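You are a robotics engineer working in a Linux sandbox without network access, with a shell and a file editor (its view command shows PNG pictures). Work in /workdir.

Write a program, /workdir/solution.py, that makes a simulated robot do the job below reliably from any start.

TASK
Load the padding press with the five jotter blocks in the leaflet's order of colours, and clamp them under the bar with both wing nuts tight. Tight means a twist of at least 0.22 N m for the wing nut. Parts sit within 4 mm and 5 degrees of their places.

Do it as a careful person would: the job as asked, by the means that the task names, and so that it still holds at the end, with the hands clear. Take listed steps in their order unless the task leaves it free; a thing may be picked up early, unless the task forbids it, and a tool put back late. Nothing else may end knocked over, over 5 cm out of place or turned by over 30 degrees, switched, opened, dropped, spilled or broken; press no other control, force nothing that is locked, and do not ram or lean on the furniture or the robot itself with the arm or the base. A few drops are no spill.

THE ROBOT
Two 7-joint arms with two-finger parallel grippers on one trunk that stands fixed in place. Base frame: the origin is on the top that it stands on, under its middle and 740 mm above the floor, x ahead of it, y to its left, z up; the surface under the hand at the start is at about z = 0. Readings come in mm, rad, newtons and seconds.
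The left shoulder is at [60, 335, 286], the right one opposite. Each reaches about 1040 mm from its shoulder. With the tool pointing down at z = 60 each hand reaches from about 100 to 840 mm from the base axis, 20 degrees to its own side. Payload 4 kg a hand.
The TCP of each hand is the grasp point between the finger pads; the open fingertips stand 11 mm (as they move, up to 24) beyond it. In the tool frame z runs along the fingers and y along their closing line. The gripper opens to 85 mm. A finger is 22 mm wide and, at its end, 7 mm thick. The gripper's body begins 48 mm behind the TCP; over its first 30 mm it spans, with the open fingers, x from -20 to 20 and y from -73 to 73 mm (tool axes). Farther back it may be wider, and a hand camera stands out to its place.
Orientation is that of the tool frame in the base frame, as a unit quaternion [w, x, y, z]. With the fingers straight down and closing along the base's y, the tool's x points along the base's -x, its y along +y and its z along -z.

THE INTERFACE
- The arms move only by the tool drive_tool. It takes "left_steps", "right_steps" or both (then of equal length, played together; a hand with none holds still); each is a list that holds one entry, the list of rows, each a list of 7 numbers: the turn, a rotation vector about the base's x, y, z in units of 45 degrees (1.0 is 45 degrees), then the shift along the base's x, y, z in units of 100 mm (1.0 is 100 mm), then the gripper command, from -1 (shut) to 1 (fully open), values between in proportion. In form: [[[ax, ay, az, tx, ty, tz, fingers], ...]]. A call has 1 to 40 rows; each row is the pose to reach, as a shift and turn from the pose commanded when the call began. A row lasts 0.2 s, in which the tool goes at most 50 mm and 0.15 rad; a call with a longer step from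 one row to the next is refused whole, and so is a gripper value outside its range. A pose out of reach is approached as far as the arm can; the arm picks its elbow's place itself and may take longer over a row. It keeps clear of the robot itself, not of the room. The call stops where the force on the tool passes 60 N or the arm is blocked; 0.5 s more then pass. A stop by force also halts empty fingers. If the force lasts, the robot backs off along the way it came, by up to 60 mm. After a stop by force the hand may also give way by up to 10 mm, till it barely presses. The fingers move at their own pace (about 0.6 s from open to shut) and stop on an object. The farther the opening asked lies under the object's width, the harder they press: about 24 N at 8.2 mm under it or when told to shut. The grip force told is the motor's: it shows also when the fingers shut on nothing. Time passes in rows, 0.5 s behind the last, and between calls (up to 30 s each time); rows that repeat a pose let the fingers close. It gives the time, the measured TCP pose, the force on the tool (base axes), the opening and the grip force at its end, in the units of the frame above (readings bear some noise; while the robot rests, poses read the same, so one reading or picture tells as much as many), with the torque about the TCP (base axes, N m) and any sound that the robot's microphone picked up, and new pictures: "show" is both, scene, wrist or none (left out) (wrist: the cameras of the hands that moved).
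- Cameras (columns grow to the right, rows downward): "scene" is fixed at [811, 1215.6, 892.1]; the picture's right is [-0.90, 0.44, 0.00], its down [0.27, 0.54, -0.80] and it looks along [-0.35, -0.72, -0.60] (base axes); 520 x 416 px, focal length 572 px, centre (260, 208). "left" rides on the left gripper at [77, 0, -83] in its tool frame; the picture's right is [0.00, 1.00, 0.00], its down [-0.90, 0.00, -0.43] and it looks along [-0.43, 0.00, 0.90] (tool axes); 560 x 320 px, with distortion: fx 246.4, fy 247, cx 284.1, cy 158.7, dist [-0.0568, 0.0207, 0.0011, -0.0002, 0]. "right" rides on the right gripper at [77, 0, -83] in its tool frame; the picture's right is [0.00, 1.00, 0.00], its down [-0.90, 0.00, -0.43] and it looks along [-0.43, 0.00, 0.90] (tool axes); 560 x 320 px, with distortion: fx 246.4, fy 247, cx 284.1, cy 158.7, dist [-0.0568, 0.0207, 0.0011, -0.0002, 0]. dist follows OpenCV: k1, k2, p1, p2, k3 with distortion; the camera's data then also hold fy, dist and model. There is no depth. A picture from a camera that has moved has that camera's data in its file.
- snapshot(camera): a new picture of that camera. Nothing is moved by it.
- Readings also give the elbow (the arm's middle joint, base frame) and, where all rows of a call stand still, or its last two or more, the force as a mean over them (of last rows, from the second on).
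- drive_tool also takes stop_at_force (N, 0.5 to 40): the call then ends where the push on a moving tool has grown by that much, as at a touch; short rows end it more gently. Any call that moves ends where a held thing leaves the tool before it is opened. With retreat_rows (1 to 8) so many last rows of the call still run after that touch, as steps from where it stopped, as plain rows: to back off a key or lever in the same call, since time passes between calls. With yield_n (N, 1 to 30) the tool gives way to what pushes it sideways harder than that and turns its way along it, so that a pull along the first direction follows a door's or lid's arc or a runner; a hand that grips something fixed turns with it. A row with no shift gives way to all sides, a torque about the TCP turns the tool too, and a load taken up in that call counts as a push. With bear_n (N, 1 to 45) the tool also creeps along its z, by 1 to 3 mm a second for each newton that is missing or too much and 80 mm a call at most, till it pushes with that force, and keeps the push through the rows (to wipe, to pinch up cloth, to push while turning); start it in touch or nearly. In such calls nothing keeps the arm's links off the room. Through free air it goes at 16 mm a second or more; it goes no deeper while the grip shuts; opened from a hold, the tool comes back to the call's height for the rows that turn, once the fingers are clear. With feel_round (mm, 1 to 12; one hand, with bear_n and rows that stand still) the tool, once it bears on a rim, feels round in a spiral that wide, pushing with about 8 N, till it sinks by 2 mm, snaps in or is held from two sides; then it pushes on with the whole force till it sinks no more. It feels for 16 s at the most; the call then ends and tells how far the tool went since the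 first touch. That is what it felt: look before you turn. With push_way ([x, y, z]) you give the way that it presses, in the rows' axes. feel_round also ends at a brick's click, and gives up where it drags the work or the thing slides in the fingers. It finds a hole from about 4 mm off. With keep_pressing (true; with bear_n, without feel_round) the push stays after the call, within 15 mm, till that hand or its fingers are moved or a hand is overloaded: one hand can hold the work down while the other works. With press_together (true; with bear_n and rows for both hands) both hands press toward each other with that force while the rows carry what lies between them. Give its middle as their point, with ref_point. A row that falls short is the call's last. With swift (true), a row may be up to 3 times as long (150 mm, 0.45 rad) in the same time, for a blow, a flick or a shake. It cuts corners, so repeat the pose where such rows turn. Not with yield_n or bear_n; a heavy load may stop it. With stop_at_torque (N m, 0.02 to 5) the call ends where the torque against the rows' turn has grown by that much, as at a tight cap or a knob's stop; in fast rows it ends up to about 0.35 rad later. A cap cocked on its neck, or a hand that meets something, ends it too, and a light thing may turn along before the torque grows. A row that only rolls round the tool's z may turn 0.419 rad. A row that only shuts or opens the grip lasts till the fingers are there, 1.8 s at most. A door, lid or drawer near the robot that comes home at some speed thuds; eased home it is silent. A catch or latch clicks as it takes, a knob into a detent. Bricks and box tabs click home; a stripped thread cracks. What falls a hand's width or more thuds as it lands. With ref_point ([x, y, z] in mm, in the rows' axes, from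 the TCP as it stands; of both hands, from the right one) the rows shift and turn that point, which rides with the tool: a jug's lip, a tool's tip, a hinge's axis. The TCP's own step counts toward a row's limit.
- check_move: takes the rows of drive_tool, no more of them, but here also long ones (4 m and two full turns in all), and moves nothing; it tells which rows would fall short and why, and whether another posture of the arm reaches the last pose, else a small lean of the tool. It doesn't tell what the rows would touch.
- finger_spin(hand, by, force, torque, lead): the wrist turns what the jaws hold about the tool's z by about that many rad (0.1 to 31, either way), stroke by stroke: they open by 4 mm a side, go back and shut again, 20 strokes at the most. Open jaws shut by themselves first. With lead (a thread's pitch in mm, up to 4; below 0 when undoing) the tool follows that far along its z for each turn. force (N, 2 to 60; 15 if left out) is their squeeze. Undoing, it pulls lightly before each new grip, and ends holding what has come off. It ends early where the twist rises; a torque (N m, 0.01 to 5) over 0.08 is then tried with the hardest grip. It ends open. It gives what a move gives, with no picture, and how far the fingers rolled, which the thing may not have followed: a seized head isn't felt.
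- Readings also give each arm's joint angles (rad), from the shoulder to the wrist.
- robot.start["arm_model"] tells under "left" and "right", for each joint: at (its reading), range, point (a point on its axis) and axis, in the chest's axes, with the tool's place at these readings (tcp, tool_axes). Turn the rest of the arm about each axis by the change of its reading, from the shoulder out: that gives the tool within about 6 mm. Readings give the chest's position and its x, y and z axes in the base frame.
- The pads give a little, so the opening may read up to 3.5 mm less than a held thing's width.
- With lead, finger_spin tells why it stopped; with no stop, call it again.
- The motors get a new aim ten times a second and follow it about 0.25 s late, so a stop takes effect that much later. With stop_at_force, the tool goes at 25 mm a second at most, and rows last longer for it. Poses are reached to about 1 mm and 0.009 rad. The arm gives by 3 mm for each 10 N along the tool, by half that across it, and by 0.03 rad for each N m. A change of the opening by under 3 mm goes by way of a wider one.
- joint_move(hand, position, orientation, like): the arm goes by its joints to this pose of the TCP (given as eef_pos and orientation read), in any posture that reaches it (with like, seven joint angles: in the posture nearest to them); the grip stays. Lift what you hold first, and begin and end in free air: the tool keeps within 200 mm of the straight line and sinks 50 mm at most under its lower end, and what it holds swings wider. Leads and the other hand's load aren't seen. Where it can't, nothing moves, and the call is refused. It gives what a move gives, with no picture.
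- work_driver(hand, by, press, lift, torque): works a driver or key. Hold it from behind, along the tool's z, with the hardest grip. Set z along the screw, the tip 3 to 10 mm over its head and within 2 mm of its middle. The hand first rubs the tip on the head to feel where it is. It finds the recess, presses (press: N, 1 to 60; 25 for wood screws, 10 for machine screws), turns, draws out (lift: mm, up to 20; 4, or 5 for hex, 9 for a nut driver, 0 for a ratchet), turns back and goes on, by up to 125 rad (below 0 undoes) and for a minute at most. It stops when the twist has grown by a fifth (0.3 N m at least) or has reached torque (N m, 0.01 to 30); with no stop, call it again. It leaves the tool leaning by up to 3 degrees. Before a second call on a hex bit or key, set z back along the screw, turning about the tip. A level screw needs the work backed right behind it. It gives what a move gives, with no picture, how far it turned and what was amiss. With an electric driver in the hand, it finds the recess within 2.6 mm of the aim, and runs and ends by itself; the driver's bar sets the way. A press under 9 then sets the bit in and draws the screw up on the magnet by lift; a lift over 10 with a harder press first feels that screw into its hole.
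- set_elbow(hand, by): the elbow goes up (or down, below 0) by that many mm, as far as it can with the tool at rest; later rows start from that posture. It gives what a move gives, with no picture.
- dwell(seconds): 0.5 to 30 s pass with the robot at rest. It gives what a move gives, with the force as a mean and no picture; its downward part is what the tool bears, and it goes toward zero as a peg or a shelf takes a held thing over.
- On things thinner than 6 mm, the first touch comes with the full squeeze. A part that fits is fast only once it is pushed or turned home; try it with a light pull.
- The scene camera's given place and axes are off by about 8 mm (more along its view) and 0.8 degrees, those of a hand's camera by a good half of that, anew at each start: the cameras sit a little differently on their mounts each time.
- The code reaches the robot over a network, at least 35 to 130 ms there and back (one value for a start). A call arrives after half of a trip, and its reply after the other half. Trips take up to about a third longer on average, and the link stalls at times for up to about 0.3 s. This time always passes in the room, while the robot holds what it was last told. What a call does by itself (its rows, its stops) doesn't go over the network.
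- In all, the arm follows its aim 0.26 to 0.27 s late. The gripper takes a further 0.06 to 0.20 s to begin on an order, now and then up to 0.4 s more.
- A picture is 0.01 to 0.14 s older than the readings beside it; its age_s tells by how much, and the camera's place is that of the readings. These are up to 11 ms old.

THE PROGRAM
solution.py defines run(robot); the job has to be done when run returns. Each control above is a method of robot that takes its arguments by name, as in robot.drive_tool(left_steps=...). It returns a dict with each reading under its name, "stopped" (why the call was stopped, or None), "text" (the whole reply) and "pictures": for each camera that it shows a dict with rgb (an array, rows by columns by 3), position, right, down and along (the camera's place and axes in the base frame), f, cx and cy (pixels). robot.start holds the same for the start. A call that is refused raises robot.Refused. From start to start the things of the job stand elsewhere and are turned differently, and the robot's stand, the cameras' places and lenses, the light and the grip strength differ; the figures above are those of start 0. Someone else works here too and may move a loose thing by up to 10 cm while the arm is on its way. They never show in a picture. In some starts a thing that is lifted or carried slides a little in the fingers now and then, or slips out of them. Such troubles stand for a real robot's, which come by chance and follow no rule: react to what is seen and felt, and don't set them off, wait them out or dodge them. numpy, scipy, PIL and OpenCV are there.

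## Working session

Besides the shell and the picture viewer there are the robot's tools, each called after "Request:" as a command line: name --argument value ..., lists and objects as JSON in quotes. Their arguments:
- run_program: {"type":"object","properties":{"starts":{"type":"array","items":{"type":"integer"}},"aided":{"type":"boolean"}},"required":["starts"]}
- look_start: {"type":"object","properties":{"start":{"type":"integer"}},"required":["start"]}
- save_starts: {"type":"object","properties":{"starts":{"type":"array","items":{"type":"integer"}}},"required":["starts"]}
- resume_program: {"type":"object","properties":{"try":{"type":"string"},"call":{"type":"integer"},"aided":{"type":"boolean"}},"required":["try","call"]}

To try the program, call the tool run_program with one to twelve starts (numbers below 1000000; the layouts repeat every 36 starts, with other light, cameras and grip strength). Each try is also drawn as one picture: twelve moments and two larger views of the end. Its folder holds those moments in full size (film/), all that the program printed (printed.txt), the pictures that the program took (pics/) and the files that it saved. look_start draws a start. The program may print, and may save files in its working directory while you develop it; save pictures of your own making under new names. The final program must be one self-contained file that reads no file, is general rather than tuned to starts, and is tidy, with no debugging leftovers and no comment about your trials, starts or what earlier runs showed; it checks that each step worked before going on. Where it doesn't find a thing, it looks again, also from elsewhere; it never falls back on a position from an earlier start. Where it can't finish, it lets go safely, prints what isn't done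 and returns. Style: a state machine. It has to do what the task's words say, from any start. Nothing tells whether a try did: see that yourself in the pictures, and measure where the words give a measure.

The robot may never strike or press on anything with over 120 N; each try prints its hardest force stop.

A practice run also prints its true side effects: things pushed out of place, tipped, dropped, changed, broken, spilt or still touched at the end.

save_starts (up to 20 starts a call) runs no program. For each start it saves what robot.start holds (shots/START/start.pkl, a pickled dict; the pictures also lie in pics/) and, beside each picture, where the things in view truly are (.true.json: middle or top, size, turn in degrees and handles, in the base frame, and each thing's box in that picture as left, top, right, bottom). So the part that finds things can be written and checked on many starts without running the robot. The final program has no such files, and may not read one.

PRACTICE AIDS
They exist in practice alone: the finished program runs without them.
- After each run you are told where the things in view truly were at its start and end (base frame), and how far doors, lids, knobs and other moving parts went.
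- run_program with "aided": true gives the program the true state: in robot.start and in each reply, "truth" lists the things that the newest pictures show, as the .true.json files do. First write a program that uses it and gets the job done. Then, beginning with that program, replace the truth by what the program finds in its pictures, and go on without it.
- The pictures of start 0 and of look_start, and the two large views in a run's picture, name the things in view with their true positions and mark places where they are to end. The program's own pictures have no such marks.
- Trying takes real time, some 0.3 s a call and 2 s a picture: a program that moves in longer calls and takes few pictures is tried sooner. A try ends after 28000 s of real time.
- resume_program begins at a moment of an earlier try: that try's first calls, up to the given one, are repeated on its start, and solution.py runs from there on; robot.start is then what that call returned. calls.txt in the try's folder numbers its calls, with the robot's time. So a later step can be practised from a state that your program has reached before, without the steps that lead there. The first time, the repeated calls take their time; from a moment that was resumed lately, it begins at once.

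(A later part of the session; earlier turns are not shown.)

View /workdir/view/scene0.png

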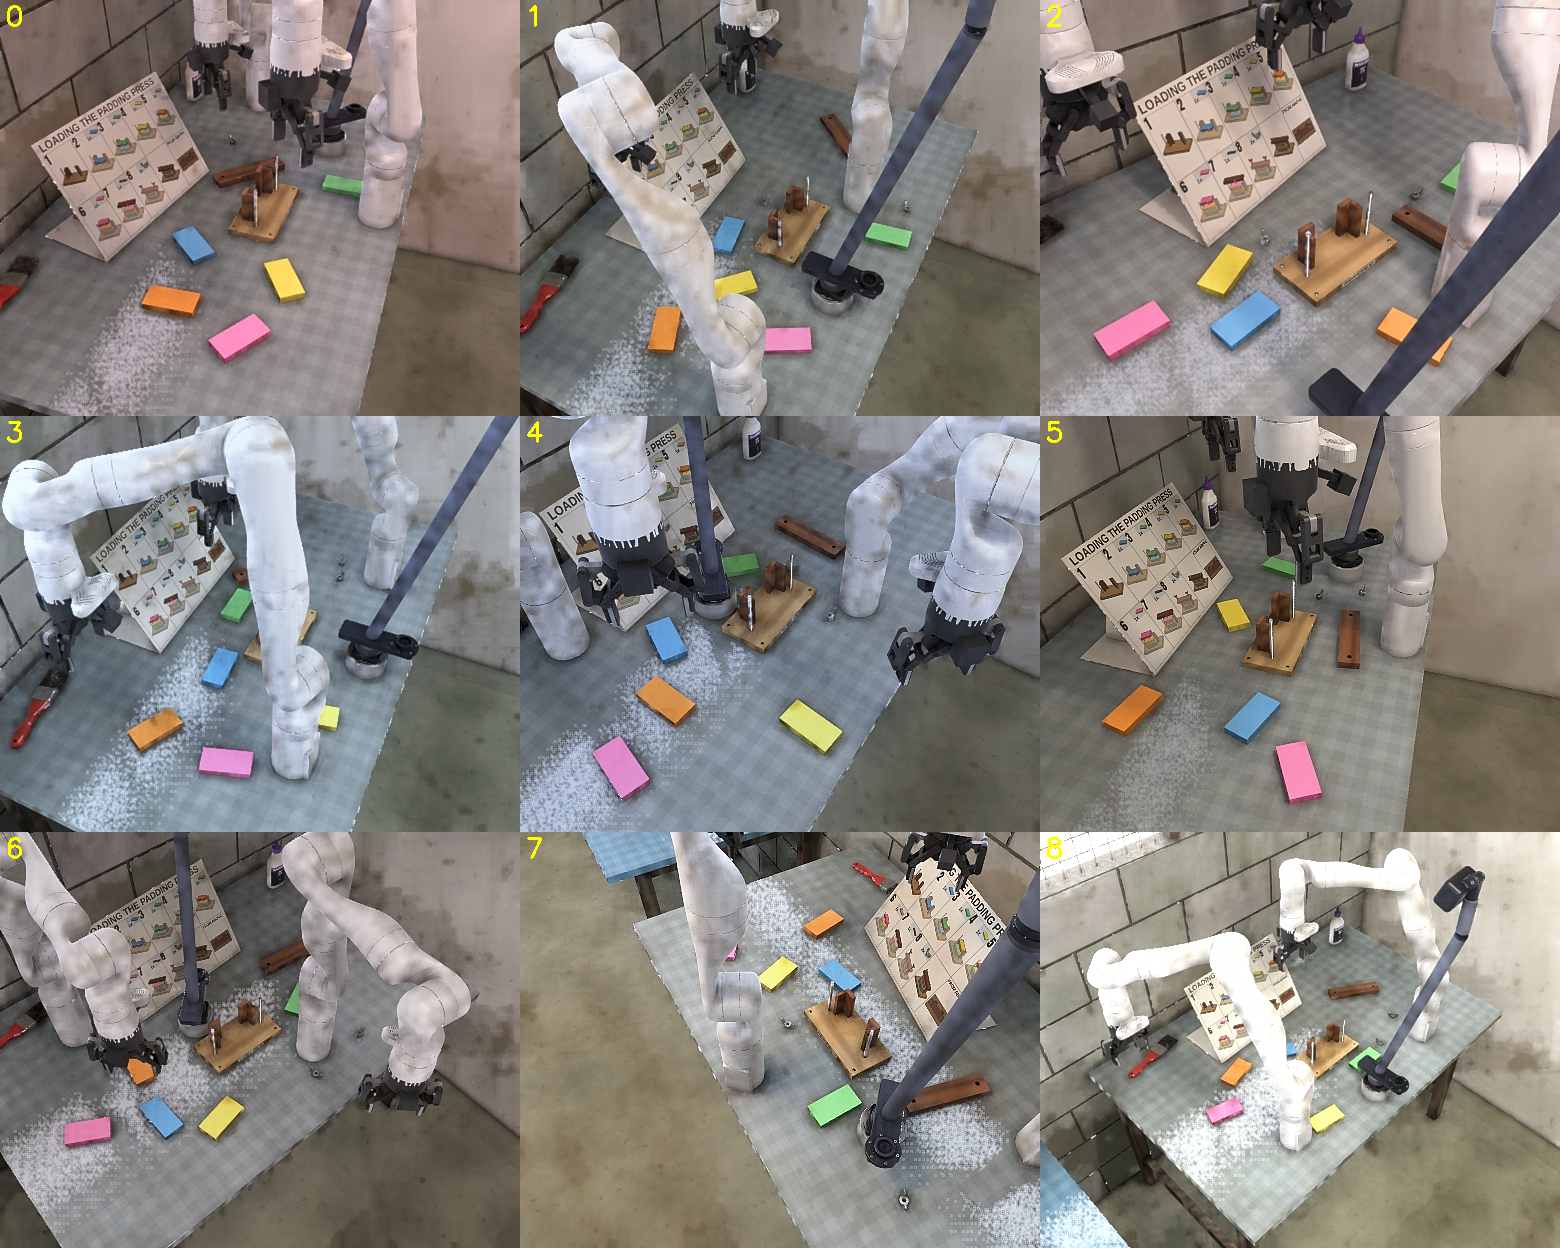

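View /workdir/view/scene1.png

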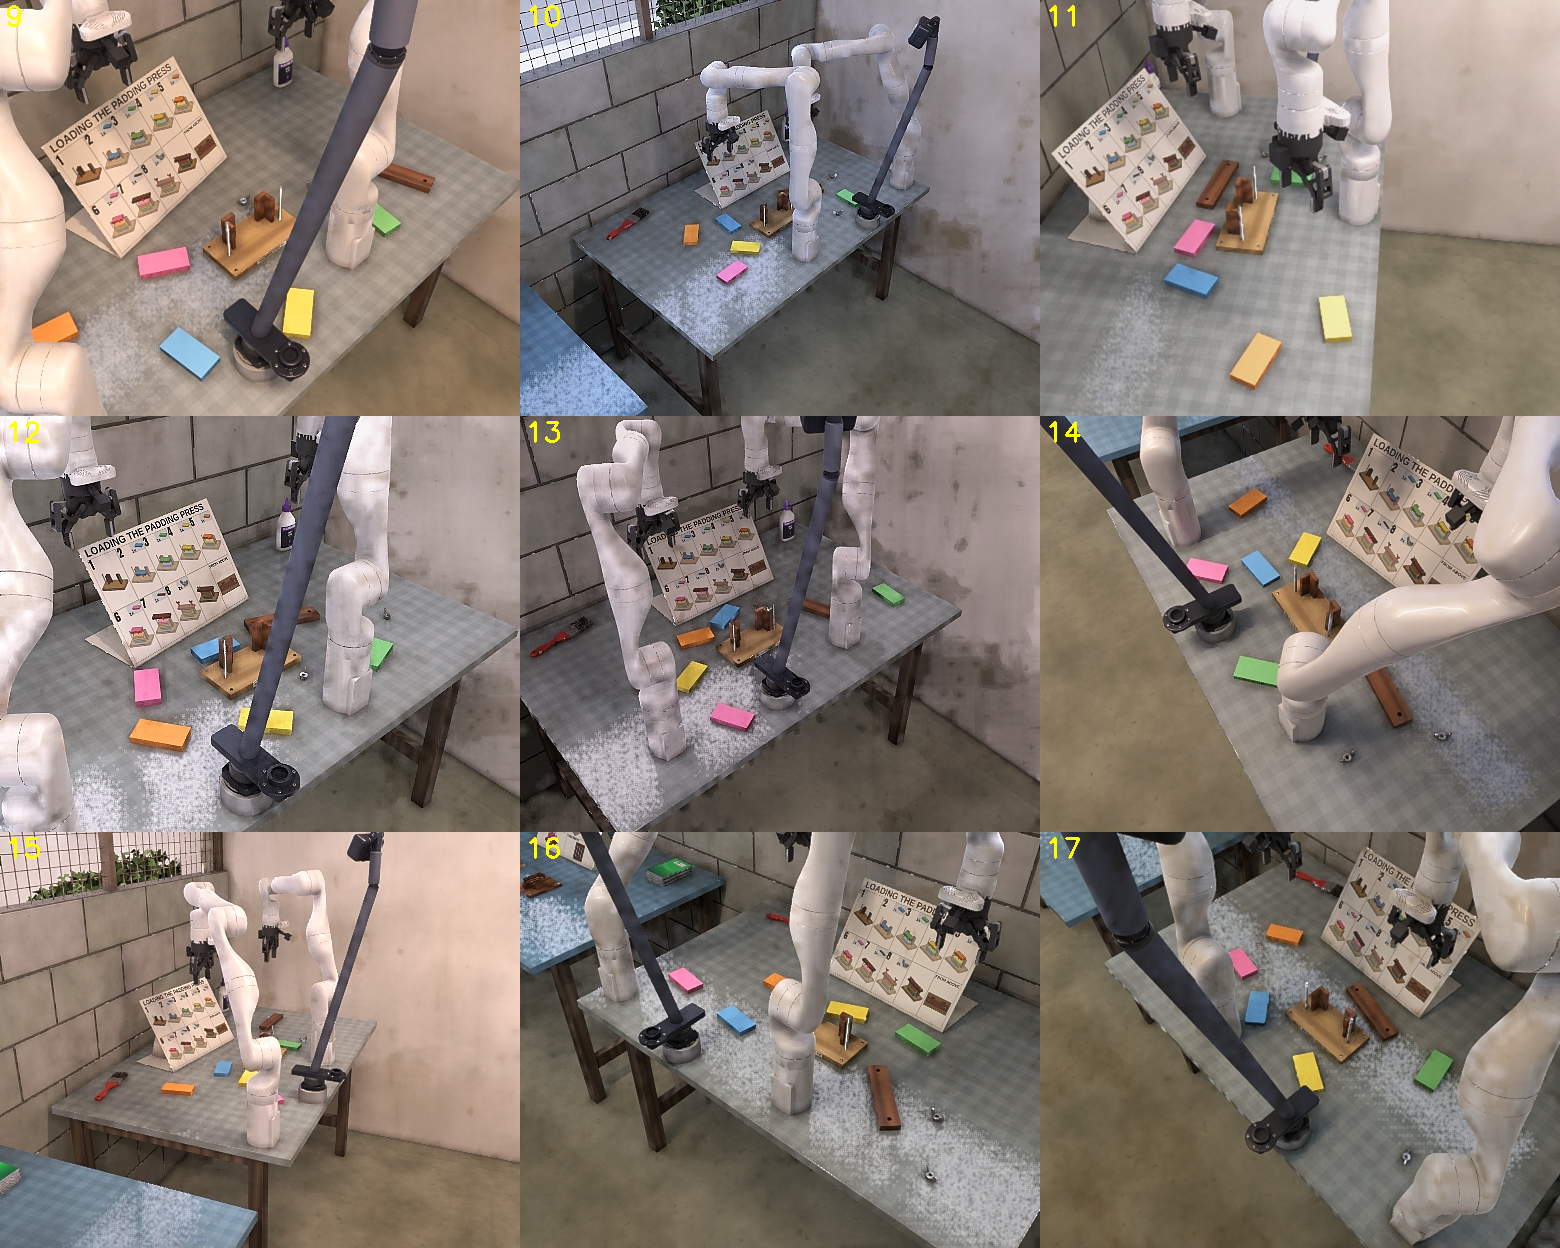

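View /workdir/view/scene2.png

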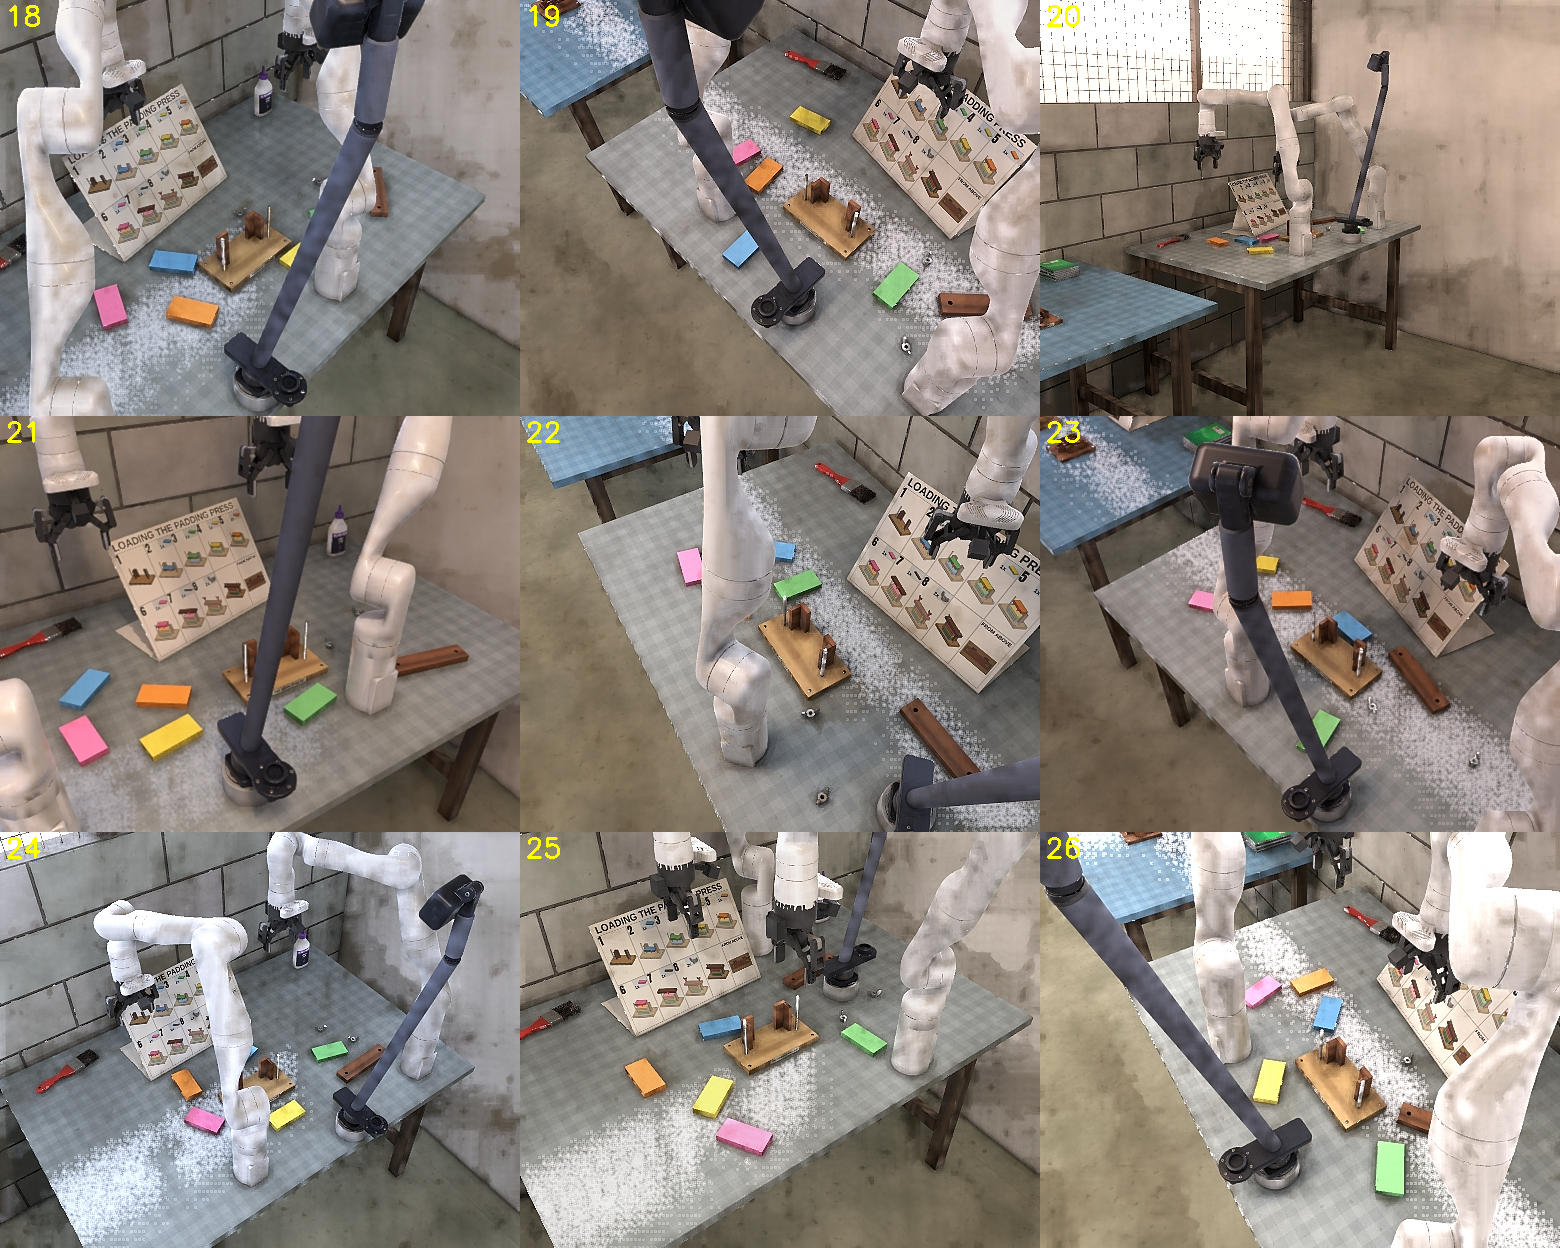

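View /workdir/view/scene3.png

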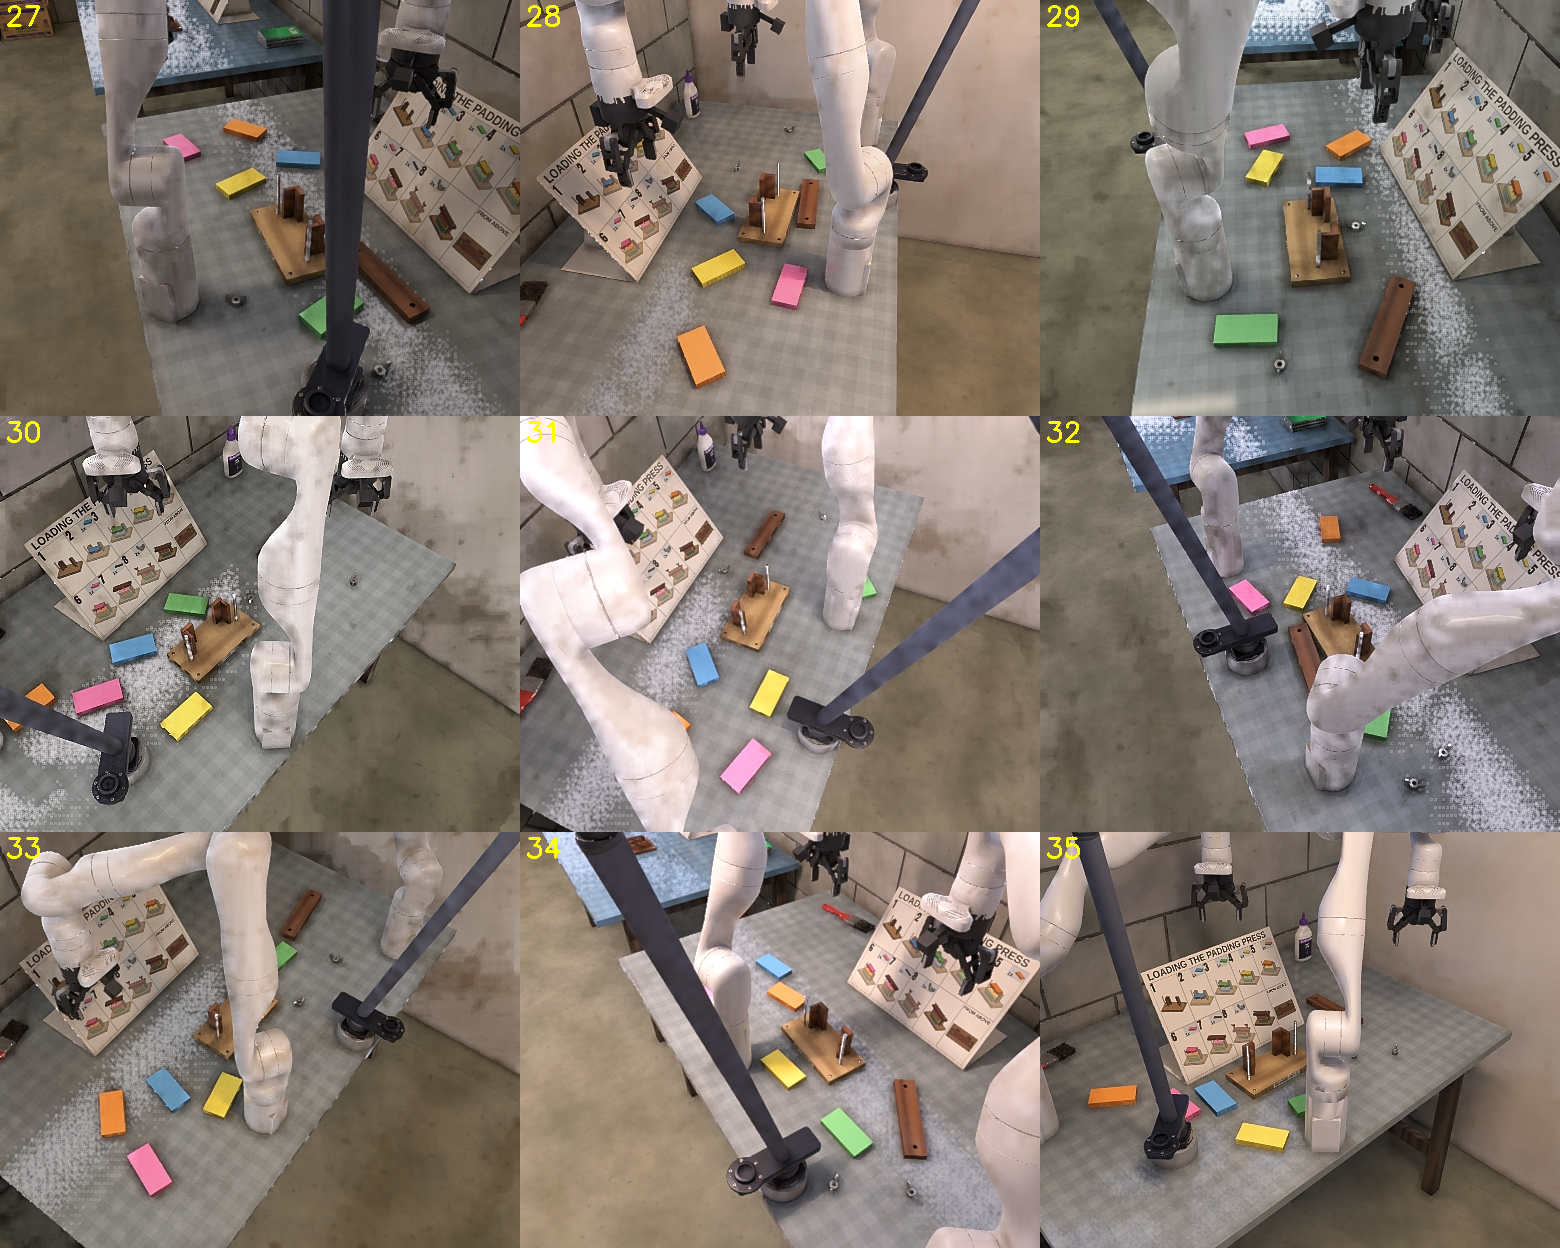

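```bash
cd /workdir && cat > tools/common.py <<'E'
import numpy as np, cv2, pickle, json
from scipy.spatial.transform import Rotation as Rot
def cam_R(p): 
    R=np.array([p['right'],p['down'],p['along']],float)
    u,_,v=np.linalg.svd(R); return u@v
def K_of(p): return np.array([[p['f'],0,p['cx']],[0,p.get('fy',p['f']),p['cy']],[0,0,1.]])
def D_of(p): return np.array(p.get('dist',np.zeros(5)),float)
def project(p,X):
    X=np.atleast_2d(np.array(X,float)); c=(X-np.array(p['position']))@cam_R(p).T
    x=c[:,0]/c[:,2]; y=c[:,1]/c[:,2]; k1,k2,p1,p2,k3=D_of(p); r2=x*x+y*y
    g=1+k1*r2+k2*r2*r2+k3*r2**3
    xd=x*g+2*p1*x*y+p2*(r2+2*x*x); yd=y*g+p1*(r2+2*y*y)+2*p2*x*y
    return np.stack([p['f']*xd+p['cx'],p.get('fy',p['f'])*yd+p['cy']],1)
def rays(p,uv):
    uv=np.atleast_2d(np.array(uv,float))
    n=cv2.undistortPoints(uv.reshape(-1,1,2),K_of(p),D_of(p)).reshape(-1,2)
    return np.c_[n,np.ones(len(n))]@cam_R(p)
def on_plane(p,uv,z=0):
    d=rays(p,uv); o=np.array(p['position']); return o+d*((z-o[2])/d[:,2])[:,None]
def start(i): return pickle.load(open(f'/workdir/shots/{i}/start.pkl','rb'))
def truth(i): return json.load(open(f'/workdir/shots/{i}/pics/000_scene.true.json'))['things']
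E
python3 - <<'E'
import sys; sys.path.insert(0,'tools')
from common import *
s=start(0)
p=s['pictures']['right']
print(on_plane(p,[[389,133],[462,82],[300,15]],15))
p=s['pictures']['scene']
print(on_plane(p,[[229,233],[272,238],[297,186]],15))
for i in range(36):
    s=start(i); print(i,[ (c,p['f'],p['cx'],p['cy'],np.round(p.get('dist',[0]),3).tolist()) for c,p in s['pictures'].items()]) if i<4 else None
E
cat > solution.py <<'E'
import numpy as np, pickle
from scipy.spatial.transform import Rotation as Rot
def qR(q): return Rot.from_quat([q[1],q[2],q[3],q[0]]).as_matrix()
def Rq(R):
    q=Rot.from_matrix(R).as_quat(); return [q[3],q[0],q[1],q[2]]
def down(yaw,pitch=0): return Rot.from_euler('z',yaw,degrees=True).as_matrix()@np.diag([-1.,1,-1])@Rot.from_euler('y',pitch,degrees=True).as_matrix()
def run(robot):
    st=dict(robot.start)
    shots=[]
    def move(h,p,R,g=1,show=None):
        nonlocal st
        p0=np.array(st[h+'_eef_pos']);R0=qR(st[h+'_orientation'])
        rv=Rot.from_matrix(R@R0.T).as_rotvec(); d=np.array(p)-p0
        n=int(max(np.linalg.norm(d)/45,np.linalg.norm(rv)/.14))+1
        rows=[list(rv*k/n/(np.pi/4))+list(d*k/n/100)+[g] for k in range(1,n+1)]
        rows+= [rows[-1]]
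        st=robot.drive_tool(**{h+'_steps':[rows]})
        print(h,p,st['text'])
    def snap(h):
        r=robot.snapshot(camera=h); shots.append((r['pictures'][h],st)); print({k:v for k,v in r.items() if k!='pictures'})
    move('right',[371,-200,400],down(0))
    move('left',[320,210,250],down(0)); snap('left')
    move('left',[320,210,170],down(-45)); snap('left')
    move('left',[320,210,170],down(-135)); snap('left')
    move('left',[420,210,200],down(-55,0)); snap('left')
    move('left',[480,130,260],down(-55,0)); snap('left')
    move('left',[480,160,260],down(-55,30)); snap('left')
    move('left',[480,160,260],down(-55,-30)); snap('left')
    move('right',[241,-149,60],down(0)); snap('right')
    move('right',[241,-149,160],down(0)); snap('right')
    move('right',[200,-80,160],down(60)); snap('right')
    pickle.dump(shots,open('shots.pkl','wb'))
E
```

```text
[[416.43848643 216.55913407  15.        ]
 [342.23705285 305.40513813  15.        ]
 [265.22317398  81.46233702  15.        ]]
[[411.80448532 233.61134985  15.        ]
 [327.57831136 295.67531373  15.        ]
 [169.35604091 133.39666489  15.        ]]
0 [('scene', 571.5, 260.0, 208.0, [0]), ('right', 246.4, 284.1, 158.7, [-0.057, 0.021, 0.001, -0.0, 0.0]), ('left', 246.4, 284.1, 158.7, [-0.057, 0.021, 0.001, -0.0, 0.0])]
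1 [('scene', 571.5, 260.0, 208.0, [0]), ('right', 246.4, 284.1, 158.7, [-0.057, 0.021, 0.001, -0.0, 0.0]), ('left', 246.4, 284.1, 158.7, [-0.057, 0.021, 0.001, -0.0, 0.0])]
2 [('scene', 562.0, 260.0, 208.0, [0]), ('right', 246.4, 284.1, 158.7, [-0.057, 0.021, 0.001, -0.0, 0.0]), ('left', 246.4, 284.1, 158.7, [-0.057, 0.021, 0.001, -0.0, 0.0])]
3 [('scene', 571.5, 260.0, 208.0, [0]), ('right', 246.4, 284.1, 158.7, [-0.057, 0.021, 0.001, -0.0, 0.0]), ('left', 246.4, 284.1, 158.7, [-0.057, 0.021, 0.001, -0.0, 0.0])]
```

Request:
run_program --starts '[0]'

```text
start 0: the program ran to its end; ended at 27 s after 21 calls; force stops 0; side effects: none; picture: runs/004_start0/film.png
truly, at the start (base frame, mm): jotter block middle [513.0, 239.0, 8.0], turned -83.0 degrees; jotter block middle [67.0, 194.0, 8.0], turned -44.0 degrees; jotter block middle [376.0, 432.0, 8.0], turned 81.0 degrees; jotter block middle [615.0, 385.0, 8.0], turned 140.0 degrees; jotter block middle [528.0, 535.0, 8.0], turned 12.0 degrees; pressing bar middle [267.0, 22.0, 9.0], turned -178.0 degrees; wing nut middle [241.0, -149.0, 11.0], turned -87.0 degrees; leaflet middle [589.0, 5.0, 133.0], turned -145.0 degrees
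truly, at the end (base frame, mm): jotter block middle [513.0, 239.0, 8.0], turned -83.0 degrees; jotter block middle [67.0, 194.0, 8.0], turned -44.0 degrees; jotter block middle [376.0, 432.0, 8.0], turned 81.0 degrees; jotter block middle [615.0, 385.0, 8.0], turned 140.0 degrees; jotter block middle [528.0, 535.0, 8.0], turned 12.0 degrees; pressing bar middle [267.0, 22.0, 9.0], turned -178.0 degrees; wing nut middle [241.0, -149.0, 11.0], turned -87.0 degrees; wing nut middle [12.0, -134.0, 11.0], turned -121.0 degrees; leaflet middle [589.0, 5.0, 133.0], turned -145.0 degrees; glue bottle middle [237.0, -477.0, 88.0], turned -135.0 degrees
time: 22.9
left_eef_pos: [479.5, 160.6, 260.0]
left_orientation: [0.23, 0.444, 0.858, -0.119]
left_ft_force: [-0.2, 0.9, 0.8]
left_moment: [0.02, 0.02, 0.01]
left_grip_width: 85.3
left_grip_force: 0.0
left_joint angles: [1.196, 0.41, 1.436, 2.014, -1.044, 1.093, -1.471]
left_elbow: [133.0, 172.8, 669.8]
right_eef_pos: [240.6, -146.7, 59.7]
right_orientation: [0.0, 0.0, 1.0, -0.001]
right_ft_force: [0.1, 0.3, 0.6]
right_moment: [0.02, -0.02, 0.01]
right_grip_width: 85.1
right_grip_force: 0.1
right_joint angles: [0.778, 0.415, -0.01, 2.443, 0.017, 0.284, 2.335]
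right_elbow: [187.0, -214.2, 671.0]
right joints allow a turn about the tool's z of: [6.283, -2.094]
chest position: [-0.2, 0.0, 285.8]
chest axes: [[1.0, 0.0, 0.0], [0.0, 1.0, 0.0], [0.0, 0.0, 1.0]]
{'stopped': None, 'text': 'taken', 'taken': ''}
right [241, -149, 160] time: 24.3
left_eef_pos: [479.5, 160.4, 260.0]
left_orientation: [0.23, 0.445, 0.857, -0.119]
left_ft_force: [-0.3, -0.4, -1.1]
left_moment: [-0.02, 0.01, -0.05]
left_grip_width: 85.3
left_grip_force: 0.1
left_joint angles: [1.197, 0.41, 1.436, 2.014, -1.044, 1.093, -1.471]
left_elbow: [133.5, 170.9, 665.8]
right_eef_pos: [240.5, -149.4, 158.8]
right_orientation: [0.001, 0.0, 1.0, 0.001]
right_ft_force: [0.1, 0.2, -0.6]
right_moment: [-0.01, 0.01, -0.02]
right_grip_width: 85.1
right_grip_force: 0.1
right_joint angles: [0.73, 0.112, -0.054, 2.306, 0.009, 0.723, 2.351]
right_elbow: [96.6, -300.4, 703.8]
right joints allow a turn about the tool's z of: [5.585, -0.698]
chest position: [-0.2, 0.0, 285.8]
chest axes: [[1.0, 0.0, 0.0], [0.0, 1.0, 0.0], [0.0, 0.0, 1.0]]
{'stopped': None, 'text': 'taken', 'taken': ''}
right [200, -80, 160] time: 26.8
left_eef_pos: [479.5, 160.6, 260.0]
left_orientation: [0.23, 0.444, 0.858, -0.119]
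left_ft_force: [-0.3, 1.1, -0.6]
left_moment: [0.01, 0.02, 0.02]
left_grip_width: 85.3
left_grip_force: 0.0
left_joint angles: [1.197, 0.41, 1.436, 2.014, -1.044, 1.093, -1.471]
left_elbow: [135.0, 172.3, 668.6]
right_eef_pos: [200.3, -78.7, 161.1]
right_orientation: [-0.001, -0.501, 0.865, 0.0]
right_ft_force: [-0.7, -1.0, 0.1]
right_moment: [0.01, -0.03, 0.02]
right_grip_width: 85.1
right_grip_force: 0.1
right_joint angles: [0.846, 0.187, -0.243, 2.208, 0.066, 0.754, 3.058]
right_elbow: [116.4, -276.5, 700.6]
right joints allow a turn about the tool's z of: [6.283, 0.0]
chest position: [-0.2, 0.0, 285.8]
chest axes: [[1.0, 0.0, 0.0], [0.0, 1.0, 0.0], [0.0, 0.0, 1.0]]
{'stopped': None, 'text': 'taken', 'taken': ''}
```

```bash
cd /workdir && ls runs/004_start0 runs/004_start0/pics runs/004_start0/film && cat runs/004_start0/calls.txt | head -8 && grep -E "^(left|right) \[|eef_pos" runs/004_start0/printed.txt | head -40; cat > tools/mont.py <<'E'
import sys, numpy as np, cv2
# usage: mont.py out cols scale files...
out,cols,sc=sys.argv[1],int(sys.argv[2]),float(sys.argv[3])
ims=[]
for f in sys.argv[4:]:
    im=cv2.imread(f); im=cv2.resize(im,None,fx=sc,fy=sc,interpolation=cv2.INTER_CUBIC if sc>1 else cv2.INTER_AREA)
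    cv2.putText(im,f.split('/')[-1][:-4],(4,14),0,0.5,(0,255,255),1); ims.append(im)
H=max(i.shape[0] for i in ims);W=max(i.shape[1] for i in ims)
ims=[cv2.copyMakeBorder(i,0,H-i.shape[0],0,W-i.shape[1],cv2.BORDER_CONSTANT) for i in ims]
while len(ims)%cols: ims.append(np.zeros_like(ims[0]))
cv2.imwrite(out,np.vstack([np.hstack(ims[r:r+cols]) for r in range(0,len(ims),cols)]))
E
python3 tools/mont.py view/a.png 3 1 $(ls runs/004_start0/pics/*.png | grep -v 000_)
```

```text
runs/004_start0:
calls.txt
film
film.png
pics
printed.txt
shots.pkl
solution.py

runs/004_start0/film:
00_0s.png
01_0s.png
02_6s.png
03_6s.png
04_12s.png
05_12s.png
06_18s.png
07_18s.png
08_23s.png
09_23s.png
10_27s.png
11_27s.png

runs/004_start0/pics:
000_left.json
000_left.png
000_right.json
000_right.png
000_scene.json
000_scene.png
004_left.json
004_left.png
006_left.json
006_left.png
009_left.json
009_left.png
011_left.json
011_left.png
013_left.json
013_left.png
016_left.json
016_left.png
018_left.json
018_left.png
021_right.json
021_right.png
023_right.json
023_right.png
025_right.json
025_right.png
1 2.2 s drive_tool
2 6.3 s drive_tool
3 6.4 s snapshot
4 8.4 s drive_tool
5 8.5 s snapshot
6 11.7 s drive_tool
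7 11.7 s snapshot
8 14.5 s drive_tool
right [371, -200, 400] time: 2.2
left_eef_pos: [415.8, 511.1, 400.4]
right_eef_pos: [371.6, -201.5, 400.7]
left [320, 210, 250] time: 6.3
left_eef_pos: [321.1, 210.1, 250.5]
right_eef_pos: [371.5, -201.7, 400.7]
left [320, 210, 170] time: 8.4
left_eef_pos: [319.6, 210.4, 168.5]
right_eef_pos: [371.5, -201.6, 400.8]
left [320, 210, 170] time: 11.7
left_eef_pos: [318.8, 209.5, 170.5]
right_eef_pos: [371.5, -201.7, 400.8]
left [420, 210, 200] time: 14.5
left_eef_pos: [421.1, 209.9, 199.4]
right_eef_pos: [371.6, -201.6, 400.8]
left [480, 130, 260] time: 16.0
left_eef_pos: [478.4, 129.0, 261.0]
right_eef_pos: [371.6, -201.7, 400.7]
left [480, 160, 260] time: 17.7
left_eef_pos: [480.7, 160.4, 259.2]
right_eef_pos: [371.6, -201.7, 400.8]
left [480, 160, 260] time: 20.2
left_eef_pos: [479.3, 160.5, 259.9]
right_eef_pos: [371.5, -201.6, 400.9]
right [241, -149, 60] time: 22.9
left_eef_pos: [479.5, 160.6, 260.0]
right_eef_pos: [240.6, -146.7, 59.7]
right [241, -149, 160] time: 24.3
left_eef_pos: [479.5, 160.4, 260.0]
right_eef_pos: [240.5, -149.4, 158.8]
right [200, -80, 160] time: 26.8
left_eef_pos: [479.5, 160.6, 260.0]
right_eef_pos: [200.3, -78.7, 161.1]
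```

View /workdir/view/a.png

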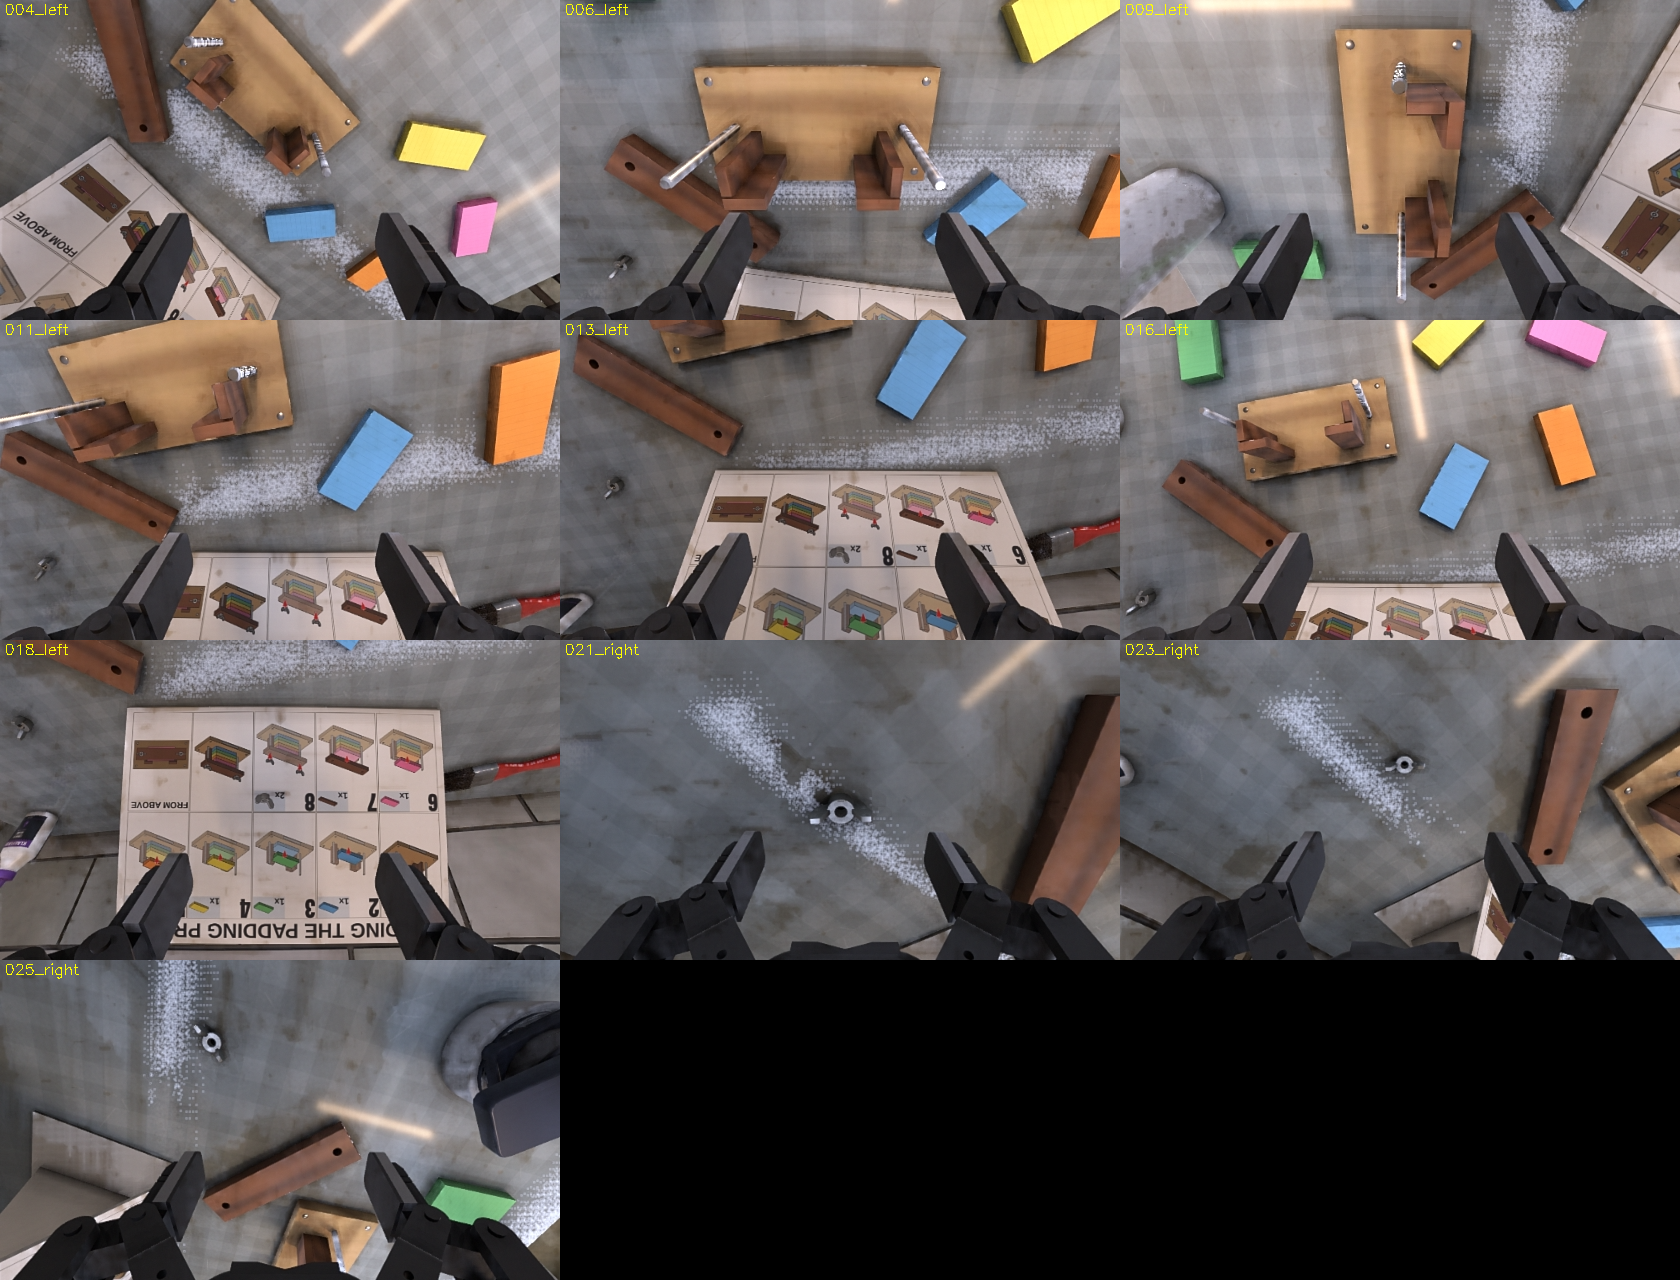

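```bash
cd /workdir && python3 - <<'E'
import cv2,numpy as np
a=cv2.imread('runs/004_start0/pics/018_left.png')[55:315,110:450][::-1,::-1]
a=cv2.resize(a,None,fx=4,fy=4,interpolation=cv2.INTER_CUBIC)
cv2.imwrite('view/a.png',a)
a=cv2.imread('runs/004_start0/pics/006_left.png')[50:230,80:410]
b=cv2.imread('runs/004_start0/pics/011_left.png')[0:180,0:330]
a=cv2.resize(np.vstack([a,b]),None,fx=3.5,fy=3.5,interpolation=cv2.INTER_CUBIC)
cv2.imwrite('view/b.png',a)
E
```

```text
(no output)
```

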